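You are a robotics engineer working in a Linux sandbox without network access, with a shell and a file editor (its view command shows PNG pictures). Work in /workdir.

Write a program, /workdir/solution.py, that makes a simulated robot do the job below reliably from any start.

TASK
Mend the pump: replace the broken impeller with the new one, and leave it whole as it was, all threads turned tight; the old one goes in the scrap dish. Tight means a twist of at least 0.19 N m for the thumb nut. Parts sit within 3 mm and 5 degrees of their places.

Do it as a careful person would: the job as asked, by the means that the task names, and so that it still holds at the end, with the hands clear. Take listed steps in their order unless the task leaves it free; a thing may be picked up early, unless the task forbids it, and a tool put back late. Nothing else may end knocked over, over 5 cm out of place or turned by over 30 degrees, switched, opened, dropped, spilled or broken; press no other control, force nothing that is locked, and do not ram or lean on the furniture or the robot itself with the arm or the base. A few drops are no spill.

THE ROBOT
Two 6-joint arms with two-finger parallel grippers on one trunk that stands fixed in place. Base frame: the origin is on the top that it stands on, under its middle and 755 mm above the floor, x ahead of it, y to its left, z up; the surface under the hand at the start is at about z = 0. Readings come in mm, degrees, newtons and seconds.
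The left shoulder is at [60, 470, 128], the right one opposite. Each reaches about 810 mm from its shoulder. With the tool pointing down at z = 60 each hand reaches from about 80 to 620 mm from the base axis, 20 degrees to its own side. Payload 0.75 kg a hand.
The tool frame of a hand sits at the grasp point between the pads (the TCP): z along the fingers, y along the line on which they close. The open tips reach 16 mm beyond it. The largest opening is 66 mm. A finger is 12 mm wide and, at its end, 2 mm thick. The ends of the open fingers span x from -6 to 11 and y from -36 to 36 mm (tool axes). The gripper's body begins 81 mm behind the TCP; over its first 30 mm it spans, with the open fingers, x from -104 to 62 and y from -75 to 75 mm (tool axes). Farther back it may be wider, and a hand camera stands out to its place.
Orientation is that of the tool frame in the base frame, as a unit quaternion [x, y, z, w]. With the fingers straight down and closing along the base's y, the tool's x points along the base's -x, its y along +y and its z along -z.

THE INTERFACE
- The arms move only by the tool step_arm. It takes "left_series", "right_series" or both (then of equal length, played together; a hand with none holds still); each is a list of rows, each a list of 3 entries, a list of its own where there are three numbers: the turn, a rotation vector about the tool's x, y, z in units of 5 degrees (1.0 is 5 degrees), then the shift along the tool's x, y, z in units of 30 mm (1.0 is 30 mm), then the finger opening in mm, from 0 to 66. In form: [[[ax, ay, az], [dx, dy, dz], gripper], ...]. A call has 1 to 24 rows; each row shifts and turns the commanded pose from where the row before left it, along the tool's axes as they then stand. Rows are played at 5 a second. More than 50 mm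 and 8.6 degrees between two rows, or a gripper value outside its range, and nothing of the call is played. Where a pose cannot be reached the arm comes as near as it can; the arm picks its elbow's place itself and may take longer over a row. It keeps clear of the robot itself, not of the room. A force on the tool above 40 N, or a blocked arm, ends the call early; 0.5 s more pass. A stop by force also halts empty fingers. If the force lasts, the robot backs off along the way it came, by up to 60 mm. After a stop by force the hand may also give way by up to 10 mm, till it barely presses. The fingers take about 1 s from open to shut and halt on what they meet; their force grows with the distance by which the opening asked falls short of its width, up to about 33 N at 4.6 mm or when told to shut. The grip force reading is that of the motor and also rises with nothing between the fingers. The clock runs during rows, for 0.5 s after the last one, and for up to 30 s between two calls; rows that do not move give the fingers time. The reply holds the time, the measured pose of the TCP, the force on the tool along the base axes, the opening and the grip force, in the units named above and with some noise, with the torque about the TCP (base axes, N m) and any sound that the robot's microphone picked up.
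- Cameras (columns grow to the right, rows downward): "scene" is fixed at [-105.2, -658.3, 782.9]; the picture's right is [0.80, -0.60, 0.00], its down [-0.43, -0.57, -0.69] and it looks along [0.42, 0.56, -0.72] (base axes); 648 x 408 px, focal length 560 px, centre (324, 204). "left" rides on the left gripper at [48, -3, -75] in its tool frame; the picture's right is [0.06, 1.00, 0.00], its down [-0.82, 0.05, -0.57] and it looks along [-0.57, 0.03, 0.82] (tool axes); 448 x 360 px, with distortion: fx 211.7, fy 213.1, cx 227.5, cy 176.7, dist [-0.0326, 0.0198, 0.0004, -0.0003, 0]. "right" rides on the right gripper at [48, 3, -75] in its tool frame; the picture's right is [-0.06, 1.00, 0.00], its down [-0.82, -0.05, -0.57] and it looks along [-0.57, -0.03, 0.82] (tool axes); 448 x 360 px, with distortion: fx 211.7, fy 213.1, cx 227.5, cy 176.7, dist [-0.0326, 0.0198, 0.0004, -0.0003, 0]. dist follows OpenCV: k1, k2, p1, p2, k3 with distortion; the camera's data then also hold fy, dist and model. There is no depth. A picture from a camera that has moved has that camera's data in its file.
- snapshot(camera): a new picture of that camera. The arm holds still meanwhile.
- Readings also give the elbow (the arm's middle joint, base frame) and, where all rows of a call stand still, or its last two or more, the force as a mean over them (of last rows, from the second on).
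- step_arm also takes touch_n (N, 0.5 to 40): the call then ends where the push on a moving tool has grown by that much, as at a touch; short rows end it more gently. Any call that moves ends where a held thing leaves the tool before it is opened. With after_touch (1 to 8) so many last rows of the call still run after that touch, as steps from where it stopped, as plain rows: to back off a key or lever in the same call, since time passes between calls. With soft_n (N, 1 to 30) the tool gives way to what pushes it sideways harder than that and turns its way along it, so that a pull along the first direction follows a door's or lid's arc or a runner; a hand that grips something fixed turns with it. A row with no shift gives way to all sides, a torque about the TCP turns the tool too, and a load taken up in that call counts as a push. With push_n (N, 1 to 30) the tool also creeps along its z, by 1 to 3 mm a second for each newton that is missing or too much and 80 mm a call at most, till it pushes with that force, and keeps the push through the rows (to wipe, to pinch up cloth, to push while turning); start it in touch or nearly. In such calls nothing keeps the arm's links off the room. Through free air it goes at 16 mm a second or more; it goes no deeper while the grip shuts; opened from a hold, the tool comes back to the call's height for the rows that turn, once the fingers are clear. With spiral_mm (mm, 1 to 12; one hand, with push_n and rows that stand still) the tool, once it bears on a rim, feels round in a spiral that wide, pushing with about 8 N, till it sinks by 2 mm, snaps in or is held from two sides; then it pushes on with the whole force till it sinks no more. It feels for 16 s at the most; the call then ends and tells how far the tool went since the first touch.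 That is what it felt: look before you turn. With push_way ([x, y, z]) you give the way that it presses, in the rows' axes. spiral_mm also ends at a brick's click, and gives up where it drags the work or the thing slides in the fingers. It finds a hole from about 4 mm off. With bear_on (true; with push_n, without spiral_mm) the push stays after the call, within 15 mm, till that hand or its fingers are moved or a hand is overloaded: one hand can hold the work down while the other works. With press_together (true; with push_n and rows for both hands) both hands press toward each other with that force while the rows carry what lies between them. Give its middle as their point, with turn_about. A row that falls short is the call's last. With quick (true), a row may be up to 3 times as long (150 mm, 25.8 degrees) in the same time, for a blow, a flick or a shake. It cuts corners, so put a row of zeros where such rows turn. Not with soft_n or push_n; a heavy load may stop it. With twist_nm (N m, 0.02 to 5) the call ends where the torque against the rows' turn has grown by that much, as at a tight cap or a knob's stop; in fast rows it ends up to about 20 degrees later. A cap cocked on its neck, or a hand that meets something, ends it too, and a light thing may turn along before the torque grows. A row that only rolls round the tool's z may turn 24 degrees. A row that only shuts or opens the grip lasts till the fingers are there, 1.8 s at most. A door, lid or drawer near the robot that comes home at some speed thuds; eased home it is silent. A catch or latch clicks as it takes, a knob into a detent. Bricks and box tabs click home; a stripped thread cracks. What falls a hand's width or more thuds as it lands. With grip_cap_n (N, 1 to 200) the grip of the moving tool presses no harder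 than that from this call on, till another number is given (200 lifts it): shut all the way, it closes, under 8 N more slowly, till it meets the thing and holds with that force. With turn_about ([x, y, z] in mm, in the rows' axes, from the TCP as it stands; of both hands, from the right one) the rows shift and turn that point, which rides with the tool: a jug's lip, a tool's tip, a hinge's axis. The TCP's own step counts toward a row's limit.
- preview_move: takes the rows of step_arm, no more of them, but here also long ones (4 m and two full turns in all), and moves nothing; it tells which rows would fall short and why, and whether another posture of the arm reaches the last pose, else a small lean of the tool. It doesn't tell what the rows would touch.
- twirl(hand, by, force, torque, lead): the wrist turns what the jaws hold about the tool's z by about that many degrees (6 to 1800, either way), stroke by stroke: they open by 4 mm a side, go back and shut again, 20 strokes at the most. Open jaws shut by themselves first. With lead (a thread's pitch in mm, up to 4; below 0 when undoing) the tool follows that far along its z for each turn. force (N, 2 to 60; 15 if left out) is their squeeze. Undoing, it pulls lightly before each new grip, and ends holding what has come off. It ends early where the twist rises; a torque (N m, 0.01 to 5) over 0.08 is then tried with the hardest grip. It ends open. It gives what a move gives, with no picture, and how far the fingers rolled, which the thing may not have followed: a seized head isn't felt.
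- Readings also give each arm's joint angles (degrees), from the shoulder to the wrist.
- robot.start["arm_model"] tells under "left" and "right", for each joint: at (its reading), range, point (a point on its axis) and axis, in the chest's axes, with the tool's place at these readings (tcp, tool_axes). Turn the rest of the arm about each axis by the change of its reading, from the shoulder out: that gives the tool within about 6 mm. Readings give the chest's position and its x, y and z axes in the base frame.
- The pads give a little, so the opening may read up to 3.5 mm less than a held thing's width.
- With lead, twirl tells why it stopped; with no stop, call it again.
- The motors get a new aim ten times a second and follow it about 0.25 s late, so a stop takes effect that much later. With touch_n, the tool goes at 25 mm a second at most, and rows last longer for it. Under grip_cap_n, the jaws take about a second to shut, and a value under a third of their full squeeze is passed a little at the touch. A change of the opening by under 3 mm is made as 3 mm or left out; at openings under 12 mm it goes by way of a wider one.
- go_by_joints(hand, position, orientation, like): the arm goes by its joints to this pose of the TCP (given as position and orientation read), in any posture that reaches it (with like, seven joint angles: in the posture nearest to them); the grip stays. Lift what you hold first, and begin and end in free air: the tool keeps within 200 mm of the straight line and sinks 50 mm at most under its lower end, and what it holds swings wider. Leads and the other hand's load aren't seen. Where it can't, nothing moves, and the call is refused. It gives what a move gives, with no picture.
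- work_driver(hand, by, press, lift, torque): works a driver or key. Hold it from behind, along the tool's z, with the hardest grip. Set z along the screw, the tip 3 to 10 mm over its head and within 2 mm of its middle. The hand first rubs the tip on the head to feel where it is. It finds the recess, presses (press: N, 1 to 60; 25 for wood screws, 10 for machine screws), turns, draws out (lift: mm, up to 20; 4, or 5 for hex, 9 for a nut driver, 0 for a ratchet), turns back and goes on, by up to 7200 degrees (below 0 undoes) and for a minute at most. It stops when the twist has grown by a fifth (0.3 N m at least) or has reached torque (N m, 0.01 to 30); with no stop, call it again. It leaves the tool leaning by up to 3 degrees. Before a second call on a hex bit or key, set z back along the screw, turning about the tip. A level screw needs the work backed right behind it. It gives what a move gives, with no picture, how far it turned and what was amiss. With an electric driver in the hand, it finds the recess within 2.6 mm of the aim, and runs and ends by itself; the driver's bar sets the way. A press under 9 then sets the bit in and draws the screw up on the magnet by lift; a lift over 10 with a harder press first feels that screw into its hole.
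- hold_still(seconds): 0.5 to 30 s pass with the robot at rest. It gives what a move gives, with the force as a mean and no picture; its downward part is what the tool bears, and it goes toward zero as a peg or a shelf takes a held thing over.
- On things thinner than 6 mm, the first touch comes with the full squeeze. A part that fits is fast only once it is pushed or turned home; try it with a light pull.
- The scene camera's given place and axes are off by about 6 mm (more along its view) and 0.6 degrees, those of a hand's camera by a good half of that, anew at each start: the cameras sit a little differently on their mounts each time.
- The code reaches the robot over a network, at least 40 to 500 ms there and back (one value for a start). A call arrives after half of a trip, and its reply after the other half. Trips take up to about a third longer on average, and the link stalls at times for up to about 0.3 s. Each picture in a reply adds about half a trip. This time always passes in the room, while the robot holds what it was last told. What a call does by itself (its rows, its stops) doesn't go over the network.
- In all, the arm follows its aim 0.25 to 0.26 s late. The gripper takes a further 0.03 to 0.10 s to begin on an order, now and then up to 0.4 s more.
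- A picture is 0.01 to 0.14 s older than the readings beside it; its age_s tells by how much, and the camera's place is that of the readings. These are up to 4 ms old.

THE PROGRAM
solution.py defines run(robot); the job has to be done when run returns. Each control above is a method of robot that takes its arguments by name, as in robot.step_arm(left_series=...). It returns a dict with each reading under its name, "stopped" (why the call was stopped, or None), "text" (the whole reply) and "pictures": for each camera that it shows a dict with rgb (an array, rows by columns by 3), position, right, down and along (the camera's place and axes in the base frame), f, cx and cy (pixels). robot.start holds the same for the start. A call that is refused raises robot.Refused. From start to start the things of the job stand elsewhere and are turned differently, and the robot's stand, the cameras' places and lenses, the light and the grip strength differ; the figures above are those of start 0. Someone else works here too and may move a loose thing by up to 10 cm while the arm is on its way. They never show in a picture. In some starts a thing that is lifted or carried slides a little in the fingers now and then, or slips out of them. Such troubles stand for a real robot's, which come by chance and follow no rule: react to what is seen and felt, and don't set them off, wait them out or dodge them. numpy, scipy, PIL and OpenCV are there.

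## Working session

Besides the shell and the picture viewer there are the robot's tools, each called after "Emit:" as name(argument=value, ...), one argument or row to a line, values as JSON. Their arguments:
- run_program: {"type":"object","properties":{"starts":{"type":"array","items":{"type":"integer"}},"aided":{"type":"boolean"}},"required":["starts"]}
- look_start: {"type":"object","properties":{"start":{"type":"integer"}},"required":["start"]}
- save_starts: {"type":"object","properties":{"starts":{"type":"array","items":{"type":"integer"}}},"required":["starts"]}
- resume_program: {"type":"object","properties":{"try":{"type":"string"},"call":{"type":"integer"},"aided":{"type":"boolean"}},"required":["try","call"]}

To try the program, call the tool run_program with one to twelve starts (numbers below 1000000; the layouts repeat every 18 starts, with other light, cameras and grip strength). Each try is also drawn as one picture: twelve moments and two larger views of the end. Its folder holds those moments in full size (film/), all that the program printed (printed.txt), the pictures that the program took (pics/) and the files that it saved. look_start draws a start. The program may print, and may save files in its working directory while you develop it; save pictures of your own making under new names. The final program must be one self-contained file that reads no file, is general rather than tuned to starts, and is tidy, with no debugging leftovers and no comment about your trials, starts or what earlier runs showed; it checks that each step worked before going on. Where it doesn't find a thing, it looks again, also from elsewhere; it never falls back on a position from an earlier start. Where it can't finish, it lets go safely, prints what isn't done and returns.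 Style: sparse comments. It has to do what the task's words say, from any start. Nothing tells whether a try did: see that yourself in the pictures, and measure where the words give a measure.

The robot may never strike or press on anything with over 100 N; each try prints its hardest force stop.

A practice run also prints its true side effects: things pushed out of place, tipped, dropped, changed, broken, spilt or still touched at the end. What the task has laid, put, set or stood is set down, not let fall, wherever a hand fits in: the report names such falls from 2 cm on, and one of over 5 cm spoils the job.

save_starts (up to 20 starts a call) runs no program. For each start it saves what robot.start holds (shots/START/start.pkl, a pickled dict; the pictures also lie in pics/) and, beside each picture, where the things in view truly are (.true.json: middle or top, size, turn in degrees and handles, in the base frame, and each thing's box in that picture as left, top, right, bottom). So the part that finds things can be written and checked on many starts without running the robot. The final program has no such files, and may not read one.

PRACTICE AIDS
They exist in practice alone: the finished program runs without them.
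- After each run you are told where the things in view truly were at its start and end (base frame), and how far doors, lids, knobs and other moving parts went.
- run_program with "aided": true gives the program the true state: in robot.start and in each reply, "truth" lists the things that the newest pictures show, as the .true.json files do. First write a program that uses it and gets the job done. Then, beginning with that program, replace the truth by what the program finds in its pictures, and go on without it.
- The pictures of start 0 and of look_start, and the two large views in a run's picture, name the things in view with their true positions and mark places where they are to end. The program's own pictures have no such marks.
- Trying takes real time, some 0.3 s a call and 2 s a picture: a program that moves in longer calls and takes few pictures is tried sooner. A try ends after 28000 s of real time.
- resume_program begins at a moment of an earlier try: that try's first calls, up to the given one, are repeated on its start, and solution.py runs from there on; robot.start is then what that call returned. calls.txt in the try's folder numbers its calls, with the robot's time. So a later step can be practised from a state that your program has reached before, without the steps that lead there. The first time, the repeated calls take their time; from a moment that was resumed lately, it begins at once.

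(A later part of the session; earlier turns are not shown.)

View /workdir/pics/scenes0.png

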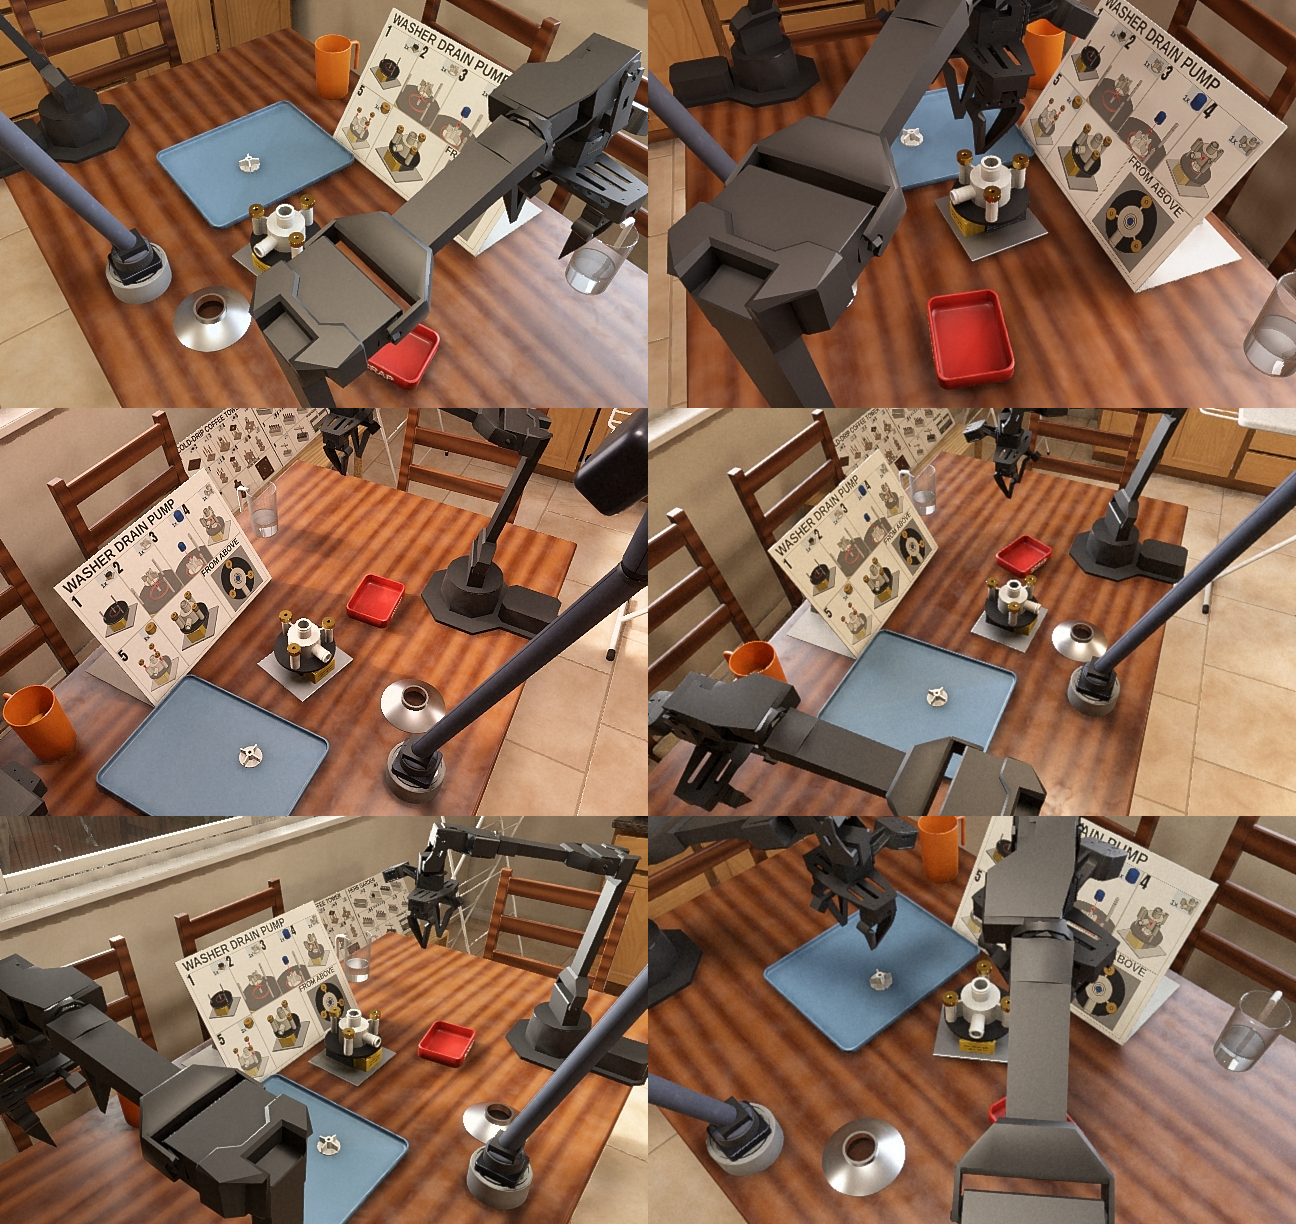

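View /workdir/pics/scenes1.png

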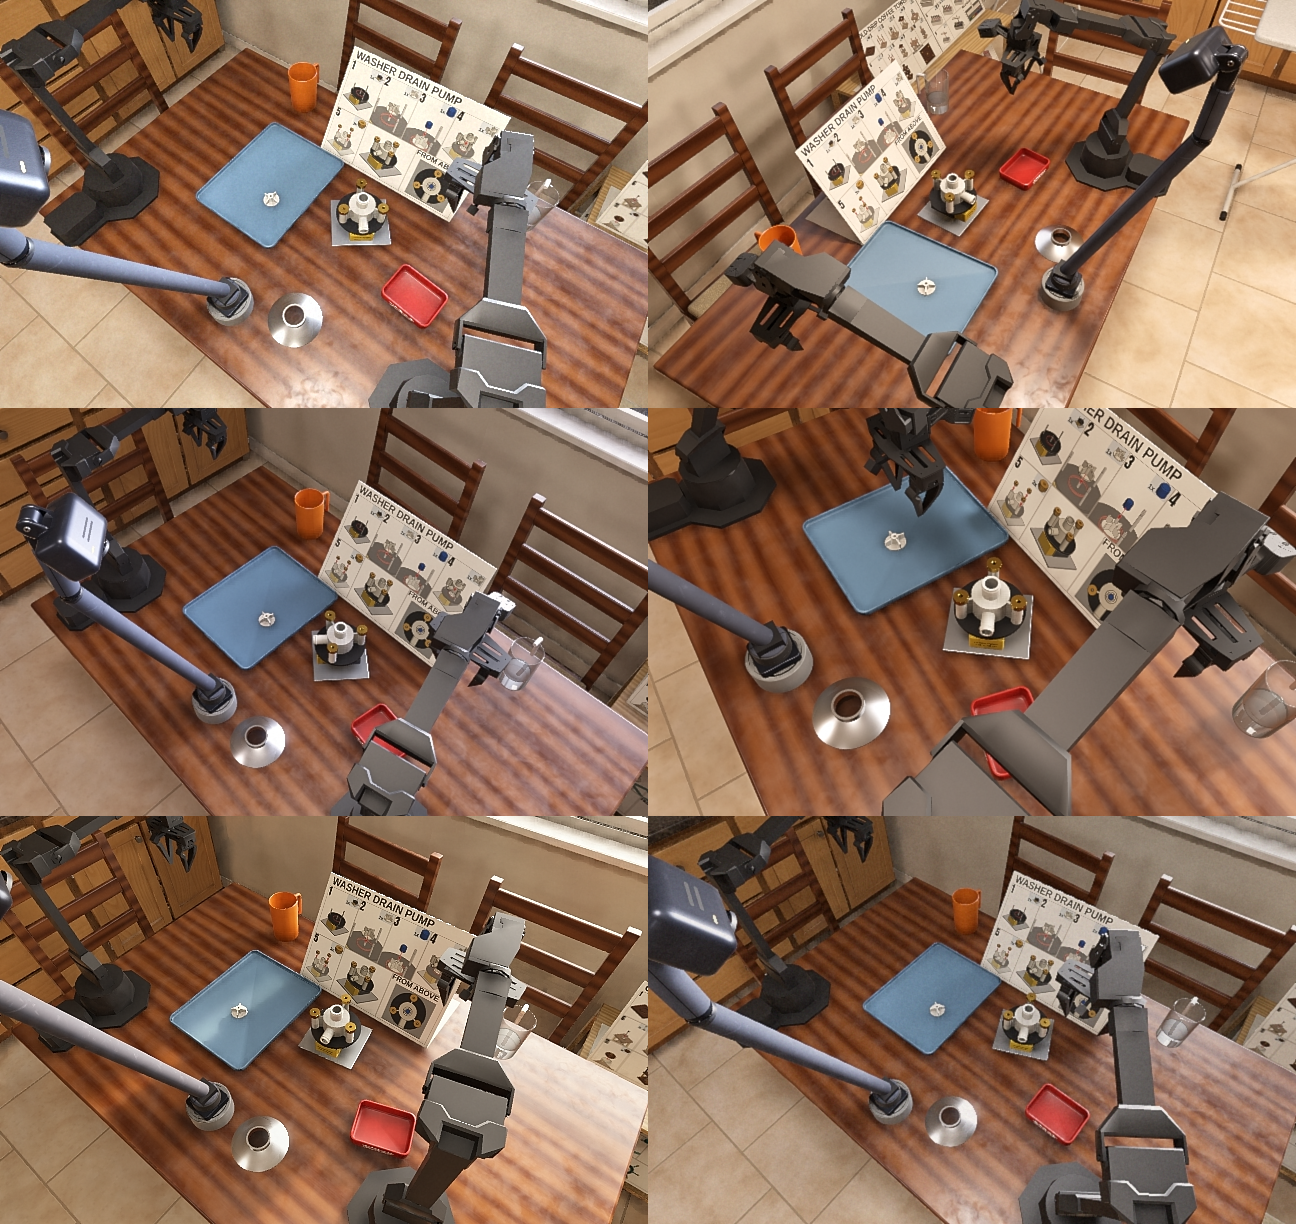

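View /workdir/pics/scenes2.png

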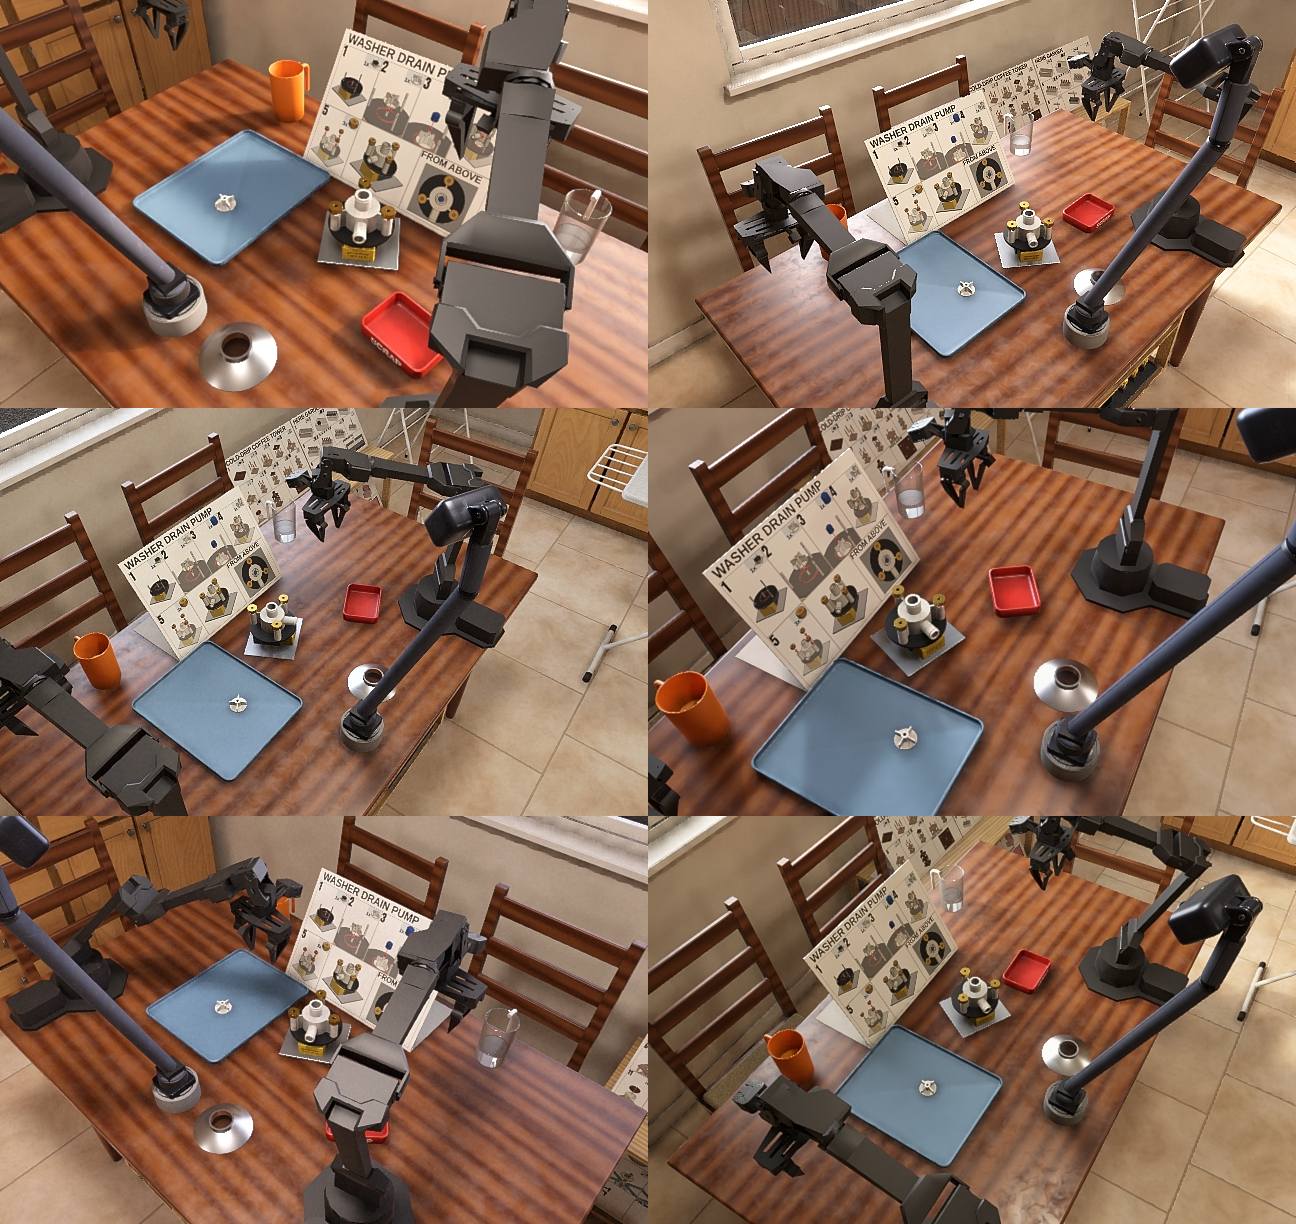

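```bash
cd /workdir; python3 -c "
import json,pickle,glob
for s in range(18):
    d=pickle.load(open(f'shots/{s}/start.pkl','rb'))
    print('==',s,d['left_position'],d['right_position'],d['chest position'],d['pictures']['scene']['position'],d['pictures']['scene']['f'], d['pictures']['right']['f'], d['pictures']['left']['f'])
    seen=set()
    for c in ['scene','left','right']:
        for t in json.load(open(f'shots/{s}/pics/000_{c}.true.json'))['things']:
            k=(t['name'],tuple(t.get('centre',t.get('top'))))
            if k in seen or t['name'] in ('pump scrap',): continue
            seen.add(k)
            print('   ',t['name'],k[1],t['size'],t['yaw'])
" | head -230
```

```text
== 0 [300.0, 470.3, 319.1] [342.0, -468.6, 322.5] [0.0, -0.2, 128.0] [-105.2 -658.3  782.9] 560.5 211.7 211.7
    drain pump motor (229.0, -112.0, 52.0) [150.0, 136.0, 103.0] -79.0
    new impeller (304.0, 140.0, 16.0) [42.0, 42.0, 20.0] 155.0
    pump housing (227.0, -112.0, 90.0) [112.0, 126.0, 68.0] -79.0
    thumb nut (280.0, -102.0, 104.0) [25.0, 25.0, 16.0] -79.0
    thumb nut (199.0, -69.0, 104.0) [25.0, 25.0, 16.0] -79.0
    thumb nut (216.0, -162.0, 104.0) [25.0, 25.0, 16.0] -79.0
    scrap dish (252.0, -356.0, 15.0) [130.0, 100.0, 30.0] -69.0
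    sparkling water jug (635.0, -460.0, 65.0) [115.0, 72.0, 130.0] 0.0
    pump spares tray (325.0, 150.0, 8.0) [270.0, 340.0, 16.0] -90.0
== 1 [289.6, 19.2, 239.7] [274.5, -224.2, 310.6] [-0.0, 0.1, 128.0] [  97.1 -700.3  674.2] 560.5 211.7 211.7
    drain pump motor (355.0, -94.0, 52.0) [150.0, 136.0, 103.0] -84.0
    new impeller (292.0, 149.0, 16.0) [42.0, 42.0, 20.0] -147.0
    pump housing (353.0, -94.0, 90.0) [112.0, 126.0, 68.0] -84.0
    thumb nut (407.0, -89.0, 104.0) [25.0, 25.0, 16.0] -84.0
    thumb nut (329.0, -49.0, 104.0) [25.0, 25.0, 16.0] -84.0
    thumb nut (338.0, -143.0, 104.0) [25.0, 25.0, 16.0] -84.0
    pump spares tray (325.0, 150.0, 8.0) [270.0, 340.0, 16.0] -90.0
    scrap dish (243.0, -304.0, 15.0) [130.0, 100.0, 30.0] -100.0
    drain pump leaflet (595.0, -100.0, 133.0) [420.0, 193.0, 265.0] -90.0
    large fountain tier (60.0, -140.0, 16.0) [126.0, 126.0, 32.0] -81.0
    juice jug (635.0, 260.0, 65.0) [123.0, 80.0, 130.0] 0.0
== 2 [300.3, 469.9, 324.5] [340.5, -396.7, 328.6] [0.0, -0.2, 127.9] [-93.5 478.1 935.9] 560.5 211.7 211.7
    drain pump motor (299.0, -129.0, 52.0) [150.0, 136.0, 103.0] -106.0
    new impeller (275.0, 110.0, 16.0) [42.0, 42.0, 20.0] -90.0
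    pump housing (297.0, -128.0, 90.0) [112.0, 126.0, 68.0] -106.0
    thumb nut (349.0, -142.0, 104.0) [25.0, 25.0, 16.0] -105.0
    thumb nut (290.0, -77.0, 104.0) [25.0, 25.0, 16.0] -105.0
    thumb nut (265.0, -168.0, 104.0) [25.0, 25.0, 16.0] -105.0
    scrap dish (242.0, -352.0, 15.0) [130.0, 100.0, 30.0] -87.0
    sparkling water jug (635.0, -460.0, 65.0) [115.0, 72.0, 130.0] 0.0
== 3 [396.1, 470.7, 237.0] [306.6, -323.5, 243.3] [-0.0, 0.2, 128.1] [ 24.6 638.  880.3] 497.6 211.7 211.7
    drain pump motor (226.0, -130.0, 52.0) [150.0, 136.0, 103.0] -94.0
    new impeller (294.0, 134.0, 16.0) [42.0, 42.0, 20.0] -9.0
    pump housing (225.0, -130.0, 90.0) [112.0, 126.0, 68.0] -94.0
    thumb nut (278.0, -134.0, 104.0) [25.0, 25.0, 16.0] -94.0
    thumb nut (208.0, -82.0, 104.0) [25.0, 25.0, 16.0] -94.0
    thumb nut (201.0, -176.0, 104.0) [25.0, 25.0, 16.0] -94.0
    scrap dish (268.0, -354.0, 15.0) [130.0, 100.0, 30.0] -111.0
    juice jug (635.0, 260.0, 65.0) [123.0, 80.0, 130.0] 0.0
    sparkling water jug (635.0, -460.0, 65.0) [115.0, 72.0, 130.0] 0.0
    large fountain tier (60.0, -140.0, 16.0) [126.0, 126.0, 32.0] -81.0
    drain pump leaflet (595.0, -100.0, 133.0) [420.0, 193.0, 265.0] -90.0
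    pump spares tray (325.0, 150.0, 8.0) [270.0, 340.0, 16.0] -90.0
== 4 [396.6, 470.5, 272.0] [311.4, -280.0, 276.2] [0.0, -0.2, 128.0] [-155.9  661.8  730.9] 542.1 211.7 211.7
    drain pump motor (399.0, -138.0, 52.0) [150.0, 136.0, 103.0] -91.0
    new impeller (275.0, 110.0, 16.0) [42.0, 42.0, 20.0] -90.0
    pump housing (397.0, -138.0, 90.0) [112.0, 126.0, 68.0] -91.0
    thumb nut (451.0, -139.0, 104.0) [25.0, 25.0, 16.0] -91.0
    thumb nut (378.0, -90.0, 104.0) [25.0, 25.0, 16.0] -91.0
    thumb nut (376.0, -184.0, 104.0) [25.0, 25.0, 16.0] -91.0
    scrap dish (251.0, -303.0, 15.0) [130.0, 100.0, 30.0] -81.0
    juice jug (635.0, 260.0, 65.0) [123.0, 80.0, 130.0] 0.0
    drain pump leaflet (595.0, -100.0, 133.0) [420.0, 193.0, 265.0] -90.0
    large fountain tier (60.0, -140.0, 16.0) [126.0, 126.0, 32.0] -81.0
    sparkling water jug (635.0, -460.0, 65.0) [115.0, 72.0, 130.0] 0.0
    pump spares tray (325.0, 150.0, 8.0) [270.0, 340.0, 16.0] -90.0
== 5 [288.4, 30.5, 239.7] [312.5, -277.8, 334.6] [-0.1, -0.2, 128.1] [ -12.2 -493.4  792.6] 545.5 211.7 211.7
    drain pump motor (406.0, -106.0, 52.0) [150.0, 136.0, 103.0] -53.0
    new impeller (355.0, 105.0, 16.0) [42.0, 42.0, 20.0] -112.0
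    pump housing (405.0, -107.0, 90.0) [112.0, 126.0, 68.0] -53.0
    thumb nut (448.0, -74.0, 104.0) [25.0, 25.0, 16.0] -53.0
    thumb nut (361.0, -81.0, 104.0) [25.0, 25.0, 16.0] -53.0
    thumb nut (417.0, -157.0, 104.0) [25.0, 25.0, 16.0] -53.0
    pump spares tray (375.0, 150.0, 8.0) [270.0, 340.0, 16.0] -90.0
    scrap dish (320.0, -304.0, 15.0) [130.0, 100.0, 30.0] -102.0
    large fountain tier (110.0, -140.0, 16.0) [126.0, 126.0, 32.0] -81.0
    drain pump leaflet (645.0, -100.0, 133.0) [420.0, 193.0, 265.0] -90.0
== 6 [396.9, 470.0, 271.9] [359.7, -352.0, 277.1] [0.1, 0.1, 128.1] [-120.7 -350.6  946.2] 410.5 211.7 211.7
    drain pump motor (360.0, -120.0, 52.0) [150.0, 136.0, 103.0] -53.0
    new impeller (275.0, 110.0, 16.0) [42.0, 42.0, 20.0] -90.0
    pump housing (358.0, -121.0, 90.0) [112.0, 126.0, 68.0] -53.0
    thumb nut (401.0, -88.0, 104.0) [25.0, 25.0, 16.0] -53.0
    thumb nut (313.0, -96.0, 104.0) [25.0, 25.0, 16.0] -53.0
    thumb nut (371.0, -170.0, 104.0) [25.0, 25.0, 16.0] -53.0
    scrap dish (264.0, -334.0, 15.0) [130.0, 100.0, 30.0] -96.0
    sparkling water jug (635.0, -460.0, 65.0) [115.0, 72.0, 130.0] 0.0
    juice jug (635.0, 260.0, 65.0) [123.0, 80.0, 130.0] 0.0
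    drain pump leaflet (595.0, -100.0, 133.0) [420.0, 193.0, 265.0] -90.0
    pump spares tray (325.0, 150.0, 8.0) [270.0, 340.0, 16.0] -90.0
== 7 [300.2, 470.3, 323.4] [281.6, -309.3, 326.4] [0.0, 0.1, 128.0] [-153.2  746.6 1169.1] 560.5 211.7 211.7
    drain pump motor (360.0, -110.0, 52.0) [150.0, 136.0, 103.0] -94.0
    new impeller (291.0, 144.0, 16.0) [42.0, 42.0, 20.0] -151.0
    pump housing (358.0, -110.0, 90.0) [112.0, 126.0, 68.0] -94.0
    thumb nut (412.0, -114.0, 104.0) [25.0, 25.0, 16.0] -94.0
    thumb nut (342.0, -61.0, 104.0) [25.0, 25.0, 16.0] -94.0
    thumb nut (335.0, -155.0, 104.0) [25.0, 25.0, 16.0] -94.0
    scrap dish (249.0, -330.0, 15.0) [130.0, 100.0, 30.0] -99.0
    large fountain tier (60.0, -140.0, 16.0) [126.0, 126.0, 32.0] -81.0
    drain pump leaflet (595.0, -100.0, 133.0) [420.0, 193.0, 265.0] -90.0
== 8 [396.5, 469.6, 278.1] [316.5, -411.4, 282.7] [-0.1, 0.0, 127.9] [-256.7 -610.9 1203.4] 560.5 211.7 211.7
    drain pump motor (311.0, -109.0, 52.0) [150.0, 136.0, 103.0] -131.0
    new impeller (250.0, 99.0, 16.0) [42.0, 42.0, 20.0] -12.0
    pump housing (310.0, -108.0, 90.0) [112.0, 126.0, 68.0] -131.0
    thumb nut (350.0, -144.0, 104.0) [25.0, 25.0, 16.0] -131.0
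    thumb nut (326.0, -59.0, 104.0) [25.0, 25.0, 16.0] -131.0
    thumb nut (263.0, -130.0, 104.0) [25.0, 25.0, 16.0] -131.0
    scrap dish (218.0, -338.0, 15.0) [130.0, 100.0, 30.0] -99.0
    sparkling water jug (585.0, -460.0, 65.0) [115.0, 72.0, 130.0] 0.0
    juice jug (585.0, 260.0, 65.0) [123.0, 80.0, 130.0] 0.0
    drain pump leaflet (545.0, -100.0, 133.0) [420.0, 193.0, 265.0] -90.0
    pump spares tray (275.0, 150.0, 8.0) [270.0, 340.0, 16.0] -90.0
== 9 [289.5, 20.6, 240.0] [386.5, -403.7, 288.3] [0.1, -0.0, 127.8] [  38.  -536.   823.4] 533.8 211.7 211.7
    drain pump motor (345.0, -124.0, 52.0) [150.0, 136.0, 103.0] -40.0
    new impeller (295.0, 135.0, 16.0) [42.0, 42.0, 20.0] -178.0
    pump housing (344.0, -125.0, 90.0) [112.0, 126.0, 68.0] -40.0
    thumb nut (379.0, -84.0, 104.0) [25.0, 25.0, 16.0] -40.0
    thumb nut (295.0, -110.0, 104.0) [25.0, 25.0, 16.0] -40.0
    thumb nut (367.0, -171.0, 104.0) [25.0, 25.0, 16.0] -40.0
    pump spares tray (324.0, 146.0, 8.0) [270.0, 340.0, 16.0] -90.0
    scrap dish (254.0, -317.0, 15.0) [130.0, 100.0, 30.0] -106.0
    sparkling water jug (619.0, -511.0, 65.0) [115.0, 72.0, 130.0] 0.0
    large fountain tier (60.0, -140.0, 16.0) [126.0, 126.0, 32.0] -81.0
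    drain pump leaflet (595.0, -100.0, 133.0) [420.0, 193.0, 265.0] -90.0
== 10 [396.6, 470.6, 259.8] [396.8, -365.4, 263.5] [-0.3, 0.0, 128.1] [-178.8 -463.7  894.1] 414.8 211.7 211.7
    drain pump motor (334.0, -107.0, 52.0) [150.0, 136.0, 103.0] -80.0
    new impeller (243.0, 151.0, 16.0) [42.0, 42.0, 20.0] 32.0
    pump housing (332.0, -107.0, 90.0) [112.0, 126.0, 68.0] -80.0
    thumb nut (385.0, -98.0, 104.0) [25.0, 25.0, 16.0] -80.0
    thumb nut (304.0, -64.0, 104.0) [25.0, 25.0, 16.0] -80.0
    thumb nut (320.0, -157.0, 104.0) [25.0, 25.0, 16.0] -80.0
    sparkling water jug (585.0, -460.0, 65.0) [115.0, 72.0, 130.0] 0.0
    scrap dish (196.0, -339.0, 15.0) [130.0, 100.0, 30.0] -71.0
    juice jug (585.0, 260.0, 65.0) [123.0, 80.0, 130.0] 0.0
    drain pump leaflet (545.0, -100.0, 133.0) [420.0, 193.0, 265.0] -90.0
    pump spares tray (275.0, 150.0, 8.0) [270.0, 340.0, 16.0] -90.0
== 11 [397.6, 469.8, 307.6] [293.2, -298.9, 311.9] [0.2, 0.1, 128.0] [-160.  -381.4  912.6] 388.8 211.7 211.7
    drain pump motor (375.0, -140.0, 52.0) [150.0, 136.0, 103.0] -66.0
    new impeller (286.0, 102.0, 16.0) [42.0, 42.0, 20.0] -36.0
    pump housing (373.0, -141.0, 90.0) [112.0, 126.0, 68.0] -66.0
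    thumb nut (422.0, -119.0, 104.0) [25.0, 25.0, 16.0] -66.0
    thumb nut (336.0, -105.0, 104.0) [25.0, 25.0, 16.0] -66.0
    thumb nut (373.0, -192.0, 104.0) [25.0, 25.0, 16.0] -66.0
    scrap dish (227.0, -334.0, 15.0) [130.0, 100.0, 30.0] -92.0
    juice jug (635.0, 260.0, 65.0) [123.0, 80.0, 130.0] 0.0
    large fountain tier (60.0, -140.0, 16.0) [126.0, 126.0, 32.0] -81.0
    drain pump leaflet (595.0, -100.0, 133.0) [420.0, 193.0, 265.0] -90.0
    sparkling water jug (635.0, -460.0, 65.0) [115.0, 72.0, 130.0] 0.0
    pump spares tray (325.0, 150.0, 8.0) [270.0, 340.0, 16.0] -90.0
== 12 [395.6, 469.9, 205.0] [291.9, -364.6, 349.4] [0.1, 0.1, 128.1] [-242.  -533.1  770. ] 535.1 211.7 211.7
    drain pump motor (336.0, -141.0, 52.0) [150.0, 136.0, 103.0] -58.0
    new impeller (233.0, 132.0, 16.0) [42.0, 42.0, 20.0] -14.0
    pump housing (334.0, -142.0, 90.0) [112.0, 126.0, 68.0] -58.0
    thumb nut (380.0, -113.0, 104.0) [25.0, 25.0, 16.0] -58.0
    thumb nut (292.0, -113.0, 104.0) [25.0, 25.0, 16.0] -58.0
    thumb nut (342.0, -192.0, 104.0) [25.0, 25.0, 16.0] -58.0
    juice jug (585.0, 260.0, 65.0) [123.0, 80.0, 130.0] 0.0
    scrap dish (210.0, -331.0, 15.0) [130.0, 100.0, 30.0] -98.0
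    pump spares tray (275.0, 150.0, 8.0) [270.0, 340.0, 16.0] -90.0
    sparkling water jug (585.0, -460.0, 65.0) [115.0, 72.0, 130.0] 0.0
    drain pump leaflet (545.0, -100.0, 133.0) [420.0, 193.0, 265.0] -90.0
== 13 [396.6, 469.8, 265.8] [323.3, -441.2, 269.3] [-0.1, 0.2, 128.0] [-416.3  761.4 1009.4] 560.5 211.7 211.7
    drain pump motor (276.0, -110.0, 52.0) [150.0, 136.0, 103.0] -126.0
    new impeller (275.0, 110.0, 16.0) [42.0, 42.0, 20.0] -90.0
    pump housing (274.0, -109.0, 90.0) [112.0, 126.0, 68.0] -126.0
    thumb nut (318.0, -141.0, 104.0) [25.0, 25.0, 16.0] -126.0
    thumb nut (286.0, -59.0, 104.0) [25.0, 25.0, 16.0] -126.0
    thumb nut (230.0, -135.0, 104.0) [25.0, 25.0, 16.0] -126.0
    scrap dish (245.0, -338.0, 15.0) [130.0, 100.0, 30.0] -88.0
    sparkling water jug (635.0, -460.0, 65.0) [115.0, 72.0, 130.0] 0.0
    juice jug (635.0, 260.0, 65.0) [123.0, 80.0, 130.0] 0.0
    pump spares tray (325.0, 150.0, 8.0) [270.0, 340.0, 16.0] -90.0
== 14 [396.9, 470.7, 282.8] [310.5, -280.7, 287.1] [0.1, -0.0, 128.1] [-350.9  619.7 1165.3] 560.5 211.7 211.7
    drain pump motor (360.0, -105.0, 52.0) [150.0, 136.0, 103.0] -60.0
    new impeller (285.0, 119.0, 16.0) [42.0, 42.0, 20.0] -143.0
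    pump housing (359.0, -106.0, 90.0) [112.0, 126.0, 68.0] -60.0
    thumb nut (406.0, -80.0, 104.0) [25.0, 25.0, 16.0] -60.0
    thumb nut (318.0, -75.0, 104.0) [25.0, 25.0, 16.0] -60.0
    thumb nut (364.0, -157.0, 104.0) [25.0, 25.0, 16.0] -60.0
    scrap dish (234.0, -347.0, 15.0) [130.0, 100.0, 30.0] -62.0
    juice jug (635.0, 260.0, 65.0) [123.0, 80.0, 130.0] 0.0
    drain pump leaflet (595.0, -100.0, 133.0) [420.0, 193.0, 265.0] -90.0
    large fountain tier (60.0, -140.0, 16.0) [126.0, 126.0, 32.0] -81.0
    sparkling water jug (635.0, -460.0, 65.0) [115.0, 72.0, 130.0] 0.0
    pump spares tray (325.0, 150.0, 8.0) [270.0, 340.0, 16.0] -90.0
== 15 [396.0, 471.2, 237.4] [372.4, -317.4, 241.9] [0.1, 0.0, 128.1] [-75.  484.3 933.4] 560.5 211.7 211.7
    drain pump motor (380.0, -104.0, 52.0) [150.0, 136.0, 103.0] -111.0
    new impeller (275.0, 110.0, 16.0) [42.0, 42.0, 20.0] -90.0
    pump housing (378.0, -103.0, 90.0) [112.0, 126.0, 68.0] -111.0
    thumb nut (428.0, -123.0, 104.0) [25.0, 25.0, 16.0] -111.0
    thumb nut (376.0, -52.0, 104.0) [25.0, 25.0, 16.0] -111.0
    thumb nut (342.0, -140.0, 104.0) [25.0, 25.0, 16.0] -111.0
    scrap dish (252.0, -309.0, 15.0) [130.0, 100.0, 30.0] -56.0
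    sparkling water jug (635.0, -460.0, 65.0) [115.0, 72.0, 130.0] 0.0
    drain pump leaflet (595.0, -100.0, 133.0) [420.0, 193.0, 265.0] -90.0
    juice jug (635.0, 260.0, 65.0) [123.0, 80.0, 130.0] 0.0
    pump spares tray (325.0, 150.0, 8.0) [270.0, 340.0, 16.0] -90.0
    large fountain tier (60.0, -140.0, 16.0) [126.0, 126.0, 32.0] -81.0
== 16 [290.6, 8.9, 239.6] [319.9, -416.2, 295.4] [-0.2, -0.0, 128.0] [-336.8 -733.4 1012.8] 560.5 211.7 211.7
    drain pump motor (328.0, -117.0, 52.0) [150.0, 136.0, 103.0] -61.0
    new impeller (246.0, 131.0, 16.0) [42.0, 42.0, 20.0] 95.0
    pump housing (326.0, -118.0, 90.0) [112.0, 126.0, 68.0] -61.0
    thumb nut (373.0, -92.0, 104.0) [25.0, 25.0, 16.0] -61.0
    thumb nut (286.0, -86.0, 104.0) [25.0, 25.0, 16.0] -61.0
    thumb nut (331.0, -169.0, 104.0) [25.0, 25.0, 16.0] -61.0
    pump spares tray (272.0, 137.0, 8.0) [270.0, 340.0, 16.0] -89.0
    drain pump leaflet (545.0, -100.0, 133.0) [420.0, 193.0, 265.0] -90.0
    scrap dish (209.0, -344.0, 15.0) [130.0, 100.0, 30.0] -51.0
    sparkling water jug (585.0, -460.0, 65.0) [115.0, 72.0, 130.0] 0.0
    large fountain tier (10.0, -140.0, 16.0) [126.0, 126.0, 32.0] -81.0
    juice jug (585.0, 260.0, 65.0) [123.0, 80.0, 130.0] 0.0
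== 17 [299.8, 470.1, 309.6] [274.4, -386.4, 313.0] [-0.1, 0.1, 128.0] [-134.4  652.6 1233.8] 560.5 211.7 211.7
    drain pump motor (338.0, -140.0, 52.0) [150.0, 136.0, 103.0] -119.0
    new impeller (309.0, 132.0, 16.0) [42.0, 42.0, 20.0] 74.0
    pump housing (336.0, -139.0, 90.0) [112.0, 126.0, 68.0] -119.0
    thumb nut (383.0, -165.0, 104.0) [25.0, 25.0, 16.0] -119.0
    thumb nut (341.0, -88.0, 104.0) [25.0, 25.0, 16.0] -119.0
    thumb nut (296.0, -170.0, 104.0) [25.0, 25.0, 16.0] -119.0
    scrap dish (277.0, -325.0, 15.0) [130.0, 100.0, 30.0] -88.0
    sparkling water jug (635.0, -460.0, 65.0) [115.0, 72.0, 130.0] 0.0
    pump spares tray (325.0, 150.0, 8.0) [270.0, 340.0, 16.0] -90.0
    large fountain tier (60.0, -140.0, 16.0) [126.0, 126.0, 32.0] -81.0
```

Emit:
look_start(
  start=1,
)

```text
time: 0.0
left_position: [289.6, 19.2, 239.7]
left_orientation: [0.001, 1.0, 0.007, -0.004]
left_contact_force: [-0.6, 0.4, 0.8]
left_ft_torque: [0.06, 0.03, 0.01]
left_grip_width: 66.1
left_gripper_force: 0.2
left_joint angles: [63.0, 37.4, 0.0, 31.3, 0.0, 112.2, 62.9]
left_elbow: [164.0, 265.1, 330.2]
right_position: [274.5, -224.2, 310.6]
right_orientation: [0.0, 1.0, -0.004, -0.002]
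right_contact_force: [0.1, -0.9, -0.6]
right_ft_torque: [0.0, 0.01, 0.01]
right_grip_width: 66.1
right_gripper_force: 0.1
right_joint angles: [48.9, -4.0, 0.0, 78.8, -0.1, 105.7, 48.9]
right_elbow: [85.1, -441.0, 430.8]
chest position: [-0.0, 0.1, 128.0]
chest axes: [[1.0, 0.0, 0.0], [0.0, 1.0, 0.0], [0.0, 0.0, 1.0]]
pictures: runs/002_start1/pics/000_scene.png, runs/002_start1/pics/000_right.png, runs/002_start1/pics/000_left.png
```

```bash
mkdir -p /workdir/dev; cd /workdir; cat > dev/base.py <<'EOF'
import numpy as np, pickle, cv2
from scipy.spatial.transform import Rotation as Rot
np.set_printoptions(precision=2, suppress=True, linewidth=200)
DOWN = np.diag([-1.0, 1.0, -1.0])
def rz(d): return Rot.from_euler('z', d, degrees=True).as_matrix()
def ry(d): return Rot.from_euler('y', d, degrees=True).as_matrix()
def rx(d): return Rot.from_euler('x', d, degrees=True).as_matrix()
class A:
    def __init__(s, robot, side):
        s.r=robot; s.side=side; s.last=robot.start; s.grip=s.last[side+'_grip_width']
        s.cp, s.cR = s.p, s.R
    @property
    def p(s): return np.array(s.last[s.side+'_position'],float)
    @property
    def R(s): return Rot.from_quat(s.last[s.side+'_orientation']).as_matrix()
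    def rows(s, p, R, grip=None, mm=30., deg=7.):
        g = s.grip if grip is None else grip
        p=np.array(p,float)
        rv=Rot.from_matrix(s.cR.T@R).as_rotvec(degrees=True)
        n=int(max(1,np.ceil(np.linalg.norm(p-s.cp)/mm),np.ceil(np.linalg.norm(rv)/deg)))
        out=[]; Rk=s.cR.copy(); d=(p-s.cp)/n
        for i in range(n):
            out.append([(rv/n/5).tolist(), (Rk.T@d/30).tolist(), float(min(66,g))])
            Rk=Rk@Rot.from_rotvec(rv/n,degrees=True).as_matrix()
        return out
    def go(s,p,R=None,grip=None,mm=30.,deg=7.,still=0,**kw):
        R=s.cR if R is None else R
        rows=s.rows(p,R,grip,mm,deg)
        rows+= [[[0,0,0],[0,0,0],rows[-1][2]]]*still
        if grip is not None: s.grip=grip
        for i in range(0,len(rows),24):
            s.last=s.r.step_arm(**{s.side+'_series':rows[i:i+24]},**kw)
            if s.last['stopped']: break
        s.cp=np.array(p,float); s.cR=R
        s.say('go')
        return s.last
    def say(s,t):
        l=s.last
        print(t,s.side,'t',l['time'],'cmd',s.cp,'meas',s.p,'err',s.p-s.cp,'rerr',Rot.from_matrix(s.R@s.cR.T).as_rotvec(degrees=True),'F',l[s.side+'_contact_force'],'T',l[s.side+'_ft_torque'],'w',l[s.side+'_grip_width'],l[s.side+'_gripper_force'],'stop',l['stopped'],'pics',list(l.get('pictures',{})))
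LOG=[]
def snap(robot,cam,tag=''):
    r=robot.snapshot(camera=cam)
    LOG.append((tag,cam,r))
    pickle.dump(LOG,open('log.pkl','wb'))
    return r
def truth(r,name):
    return [t for t in r['truth'] if t['name']==name]
EOF
cat dev/base.py > solution.py; cat >> solution.py <<'EOF'
def run(robot):
    print(robot.start['truth'])
    print([m for m in dir(robot) if not m.startswith('_')])
    R=A(robot,'right')
    c=np.array(truth(robot.start,'drain pump motor')[0]['centre'])
    r=R.go([330,-250,330],DOWN)
    print(r['text'])
    r=R.go([400,-100,300],ry(-25)@DOWN)
    r=snap(robot,'right','leaf'); print(r['text']); print(r.keys())
    r=R.go([420,0,280],ry(-25)@DOWN)
    snap(robot,'right','leaf')
    r=R.go([420,-200,280],ry(-25)@DOWN)
    snap(robot,'right','leaf')
    r=R.go([450,-100,220],ry(-25)@DOWN)
    snap(robot,'right','leaf')
    r=R.go([c[0],c[1],260],DOWN)
    snap(robot,'right','pump')
    r=R.go([c[0],c[1],200],DOWN)
    snap(robot,'right','pump')
    r=R.go([c[0],c[1],160],DOWN)
    snap(robot,'right','pump')
    r=R.go([c[0]-40,c[1],160],DOWN)
    snap(robot,'right','pump')
    r=R.go([c[0],c[1],170],rz(60)@DOWN)
    snap(robot,'right','pump')
    r=R.go([c[0],c[1],170],rz(120)@DOWN)
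    snap(robot,'right','pump')
    r=R.go([c[0],c[1],170],rz(60)@DOWN,grip=0)
    r=snap(robot,'right','pump')
    snap(robot,'scene','pump')
    print(r['truth'])
EOF
```

```text
(no output)
```

Emit:
run_program(
  starts=[7],
  aided=true,
)

```text
start 7: the program ran to its end; ended at 21 s after 24 calls; force stops 0; side effects: none; picture: runs/003_start7/film.png
truly, at the start (base frame, mm): drain pump motor middle [360.0, -110.0, 52.0], turned -94.0 degrees; new impeller middle [291.0, 144.0, 16.0], turned -151.0 degrees; pump housing middle [358.0, -110.0, 90.0], turned -94.0 degrees; thumb nut middle [412.0, -114.0, 104.0], turned -94.0 degrees; thumb nut middle [342.0, -61.0, 104.0], turned -94.0 degrees; thumb nut middle [335.0, -155.0, 104.0], turned -94.0 degrees; pump scrap top [249.0, -330.0, 4.0], turned -99.0 degrees; scrap dish middle [249.0, -330.0, 15.0], turned -99.0 degrees; large fountain tier middle [60.0, -140.0, 16.0], turned -81.0 degrees; drain pump leaflet middle [595.0, -100.0, 133.0], turned -90.0 degrees
truly, at the end (base frame, mm): drain pump motor middle [360.0, -110.0, 52.0], turned -94.0 degrees; new impeller middle [291.0, 144.0, 16.0], turned -151.0 degrees; pump housing middle [358.0, -110.0, 90.0], turned -94.0 degrees; thumb nut middle [412.0, -114.0, 104.0], turned -94.0 degrees; thumb nut middle [342.0, -61.0, 104.0], turned -94.0 degrees; thumb nut middle [335.0, -155.0, 104.0], turned -94.0 degrees; pump scrap top [249.0, -330.0, 4.0], turned -99.0 degrees; drain pump leaflet middle [595.0, -100.0, 133.0], turned -90.0 degrees; scrap dish middle [249.0, -330.0, 15.0], turned -99.0 degrees; large fountain tier middle [60.0, -140.0, 16.0], turned -81.0 degrees; pump spares tray middle [325.0,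 150.0, 8.0], turned -90.0 degrees; sparkling water jug middle [635.0, -460.0, 65.0], turned 0.0 degrees
0.29, 0.16, -0.01] w 66.0 0.0 stop None pics []
go right t 12.9 cmd [ 320. -110.  160.] meas [ 312.9 -156.6  159.5] err [ -7.1 -46.6  -0.5] rerr [-1.38  0.69  0.11] F [10.1, 12.7, 3.7] T [-0.32, 0.18, 0.03] w 66.0 0.0 stop None pics []
go right t 15.6 cmd [ 360. -110.  170.] meas [ 347.7 -158.6  179.4] err [-12.3 -48.6   9.4] rerr [ 0.    0.   -0.25] F [-10.4, -10.5, -5.3] T [0.28, -0.2, -0.05] w 66.0 0.1 stop None pics []
go right t 18.0 cmd [ 360. -110.  170.] meas [ 348.9 -158.6  179.6] err [-11.1 -48.6   9.6] rerr [-0.16 -0.04 -0.67] F [-3.8, -4.6, 1.2] T [-0.18, 0.26, -0.03] w 66.0 0.0 stop None pics []
go right t 20.5 cmd [ 360. -110.  170.] meas [ 349.9 -158.   179. ] err [-10.1 -48.    9. ] rerr [ 0.06 -0.1   0.51] F [3.1, 2.8, 5.1] T [-0.32, 0.19, 0.06] w 0.0 23.2 stop None pics []
[{'name': 'drain pump motor', 'centre': [360.0, -110.0, 52.0], 'size': [150.0, 136.0, 103.0], 'yaw': -94.0, 'tilt': 0, 'foot_top_z': [0.0, 103.0]}, {'name': 'new impeller', 'centre': [291.0, 144.0, 16.0], 'size': [42.0, 42.0, 20.0], 'yaw': -151.0, 'tilt': 0, 'foot_top_z': [6.0, 26.0]}, {'name': 'pump housing', 'centre': [358.0, -110.0, 90.0], 'size': [112.0, 126.0, 68.0], 'yaw': -94.0, 'tilt': 0, 'foot_top_z': [56.0, 124.0]}, {'name': 'thumb nut', 'centre': [412.0, -114.0, 104.0], 'size': [25.0, 25.0, 16.0], 'yaw': -94.0, 'tilt': 0, 'foot_top_z': [96.0, 112.0]}, {'name': 'thumb nut', 'centre': [342.0, -61.0, 104.0], 'size': [25.0, 25.0, 16.0], 'yaw': -94.0, 'tilt': 0, 'foot_top_z': [96.0, 112.0]}, {'name': 'thumb nut', 'centre': [335.0, -155.0, 104.0], 'size': [25.0, 25.0, 16.0], 'yaw': -94.0, 'tilt': 0, 'foot_top_z': [96.0, 112.0]}, {'name': 'pump scrap', 'top': [249.0, -330.0, 4.0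], 'size': [122.0, 92.0], 'yaw': -99.0}, {'name': 'drain pump leaflet', 'centre': [595.0, -100.0, 133.0], 'size': [420.0, 193.0, 265.0], 'yaw': -90.0, 'tilt': 0, 'foot_top_z': [0.0, 265.0]}, {'name': 'scrap dish', 'centre': [249.0, -330.0, 15.0], 'size': [130.0, 100.0, 30.0], 'yaw': -99.0, 'tilt': 0, 'foot_top_z': [0.0, 30.0]}, {'name': 'large fountain tier', 'centre': [60.0, -140.0, 16.0], 'size': [126.0, 126.0, 32.0], 'yaw': -81.0, 'tilt': 0, 'foot_top_z': [0.0, 32.0]}, {'name': 'pump spares tray', 'centre': [325.0, 150.0, 8.0], 'size': [270.0, 340.0, 16.0], 'yaw': -90.0, 'tilt': 0, 'foot_top_z': [0.0, 16.0]}, {'name': 'sparkling water jug', 'centre': [635.0, -460.0, 65.0], 'size': [115.0, 72.0, 130.0], 'yaw': 0.0, 'tilt': 0, 'foot_top_z': [0.0, 130.0], 'handles': [[685.0, -460.0, 75.0]]}]
```

```bash
cd /workdir/runs/003_start7; ls -R . | head -70; cut -c1-330 printed.txt; cat calls.txt | cut -c1-200
```

```text
.:
calls.txt
film
film.png
log.pkl
pics
printed.txt
solution.py

./film:
00_0s.png
01_0s.png
02_7s.png
03_7s.png
04_12s.png
05_12s.png
06_18s.png
07_18s.png
08_21s.png
09_21s.png
10_21s.png
11_21s.png

./pics:
000_left.json
000_left.png
000_right.json
000_right.png
000_scene.json
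000_scene.png
003_right.json
003_right.png
005_right.json
005_right.png
008_right.json
008_right.png
010_right.json
010_right.png
012_right.json
012_right.png
014_right.json
014_right.png
017_right.json
017_right.png
019_right.json
019_right.png
021_right.json
021_right.png
024_right.json
024_right.png
026_right.json
026_right.png
027_scene.json
027_scene.png
[{'name': 'drain pump motor', 'centre': [360.0, -110.0, 52.0], 'size': [150.0, 136.0, 103.0], 'yaw': -94.0, 'tilt': 0, 'foot_top_z': [0.0, 103.0]}, {'name': 'new impeller', 'centre': [291.0, 144.0, 16.0], 'size': [42.0, 42.0, 20.0], 'yaw': -151.0, 'tilt': 0, 'foot_top_z': [6.0, 26.0]}, {'name': 'pump housing', 'centre': [358.0, 
['Refused', 'start']
go right t 1.2 cmd [ 330. -250.  330.] meas [ 328.  -252.1  329.9] err [-2.  -2.1 -0.1] rerr [0.   0.11 0.34] F [-8.2, -7.9, -11.4] T [0.28, -0.2, 0.09] w 66.0 0.2 stop None pics []
time: 1.2
left_position: [300.2, 470.1, 323.4]
left_orientation: [0.001, 1.0, -0.001, -0.004]
left_contact_force: [0.5, -0.7, 1.4]
left_ft_torque: [0.07, -0.01, 0.04]
left_grip_width: 66.0
left_gripper_force: 0.0
left_joint angles: [-0.1, -19.4, 0.0, 91.5, 0.2, 108.4, -0.2]
left_elbow: [16.9, 469.9, 430.9]
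right_position: [328.0, -252.1, 329.9]
right_orientation: [-0.003, 1.0, 0.0, -0.001]
right_contact_force: [-8.2, -7.9, -11.4]
right_ft_torque: [0.28, -0.2, 0.09]
right_grip_width: 66.0
right_gripper_force: 0.2
right_joint angles: [39.1, 0.8, 0.0, 69.3, 0.1, 110.1, 38.8]
right_elbow: [109.0, -430.2, 426.9]
right joints allow a turn about the tool's z of: [130.0, -210.0]
chest position: [0.0, 0.1, 128.0]
chest axes: [[1.0, 0.0, 0.0], [0.0, 1.0, 0.0], [0.0, 0.0, 1.0]]
go right t 3.0 cmd [ 400. -100.  300.] meas [ 396.5 -103.3  299.5] err [-3.5 -3.3 -0.5] rerr [-0.36  0.63  0.04] F [-9.7, -13.6, -8.2] T [-0.24, 0.36, -0.04] w 66.0 0.0 stop None pics []
taken
dict_keys(['stopped', 'text', 'taken', 'truth', 'pictures'])
go right t 4.3 cmd [420.   0. 280.] meas [409.4 -47.5 283.1] err [-10.6 -47.5   3.1] rerr [-0.85  0.76 -0.42] F [-1.1, -1.3, 0.6] T [-0.2, 0.33, -0.08] w 66.0 0.0 stop None pics []
go right t 6.5 cmd [ 420. -200.  280.] meas [ 411.1 -244.4  280.1] err [ -8.9 -44.4   0.1] rerr [-0.78  1.1  -0.17] F [10.2, 10.3, 7.5] T [-0.25, 0.2, -0.13] w 66.0 0.0 stop None pics []
go right t 8.2 cmd [ 450. -100.  220.] meas [ 437.5 -152.8  229.1] err [-12.5 -52.8   9.1] rerr [-0.22  0.63 -0.05] F [-10.8, -11.4, -5.2] T [-0.15, 0.28, -0.06] w 66.0 0.0 stop None pics []
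go right t 9.7 cmd [ 360. -110.  260.] meas [ 350.5 -157.7  261.5] err [ -9.5 -47.7   1.5] rerr [-0.8   0.23  0.  ] F [-6.7, -6.1, -8.7] T [0.19, -0.32, 0.01] w 66.0 0.0 stop None pics []
go right t 10.8 cmd [ 360. -110.  200.] meas [ 352.  -155.9  201.6] err [ -8.  -45.9   1.6] rerr [-1.15  0.8   0.11] F [10.8, 12.8, 5.0] T [-0.24, 0.1, -0.01] w 66.0 0.1 stop None pics []
go right t 11.8 cmd [ 360. -110.  160.] meas [ 350.9 -156.9  164.6] err [ -9.1 -46.9   4.6] rerr [-0.92  0.46  0.11] F [9.2, 9.5, 4.8] T [-0.29, 0.16, -0.01] w 66.0 0.0 stop None pics []
go right t 12.9 cmd [ 320. -110.  160.] meas [ 312.9 -156.6  159.5] err [ -7.1 -46.6  -0.5] rerr [-1.38  0.69  0.11] F [10.1, 12.7, 3.7] T [-0.32, 0.18, 0.03] w 66.0 0.0 stop None pics []
go right t 15.6 cmd [ 360. -110.  170.] meas [ 347.7 -158.6  179.4] err [-12.3 -48.6   9.4] rerr [ 0.    0.   -0.25] F [-10.4, -10.5, -5.3] T [0.28, -0.2, -0.05] w 66.0 0.1 stop None pics []
go right t 18.0 cmd [ 360. -110.  170.] meas [ 348.9 -158.6  179.6] err [-11.1 -48.6   9.6] rerr [-0.16 -0.04 -0.67] F [-3.8, -4.6, 1.2] T [-0.18, 0.26, -0.03] w 66.0 0.0 stop None pics []
go right t 20.5 cmd [ 360. -110.  170.] meas [ 349.9 -158.   179. ] err [-10.1 -48.    9. ] rerr [ 0.06 -0.1   0.51] F [3.1, 2.8, 5.1] T [-0.32, 0.19, 0.06] w 0.0 23.2 stop None pics []
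[{'name': 'drain pump motor', 'centre': [360.0, -110.0, 52.0], 'size': [150.0, 136.0, 103.0], 'yaw': -94.0, 'tilt': 0, 'foot_top_z': [0.0, 103.0]}, {'name': 'new impeller', 'centre': [291.0, 144.0, 16.0], 'size': [42.0, 42.0, 20.0], 'yaw': -151.0, 'tilt': 0, 'foot_top_z': [6.0, 26.0]}, {'name': 'pump housing', 'centre': [358.0, 
1 1.2 s step_arm
2 3.0 s step_arm
3 3.1 s snapshot
4 4.3 s step_arm
5 4.3 s snapshot
6 6.5 s step_arm
7 6.6 s snapshot
8 8.2 s step_arm
9 8.2 s snapshot
10 9.7 s step_arm
11 9.8 s snapshot
12 10.8 s step_arm
13 10.8 s snapshot
14 11.8 s step_arm
15 11.9 s snapshot
16 12.9 s step_arm
17 13.0 s snapshot
18 15.6 s step_arm
19 15.6 s snapshot
20 18.0 s step_arm
21 18.1 s snapshot
22 20.5 s step_arm
23 20.5 s snapshot
24 20.6 s snapshot
```

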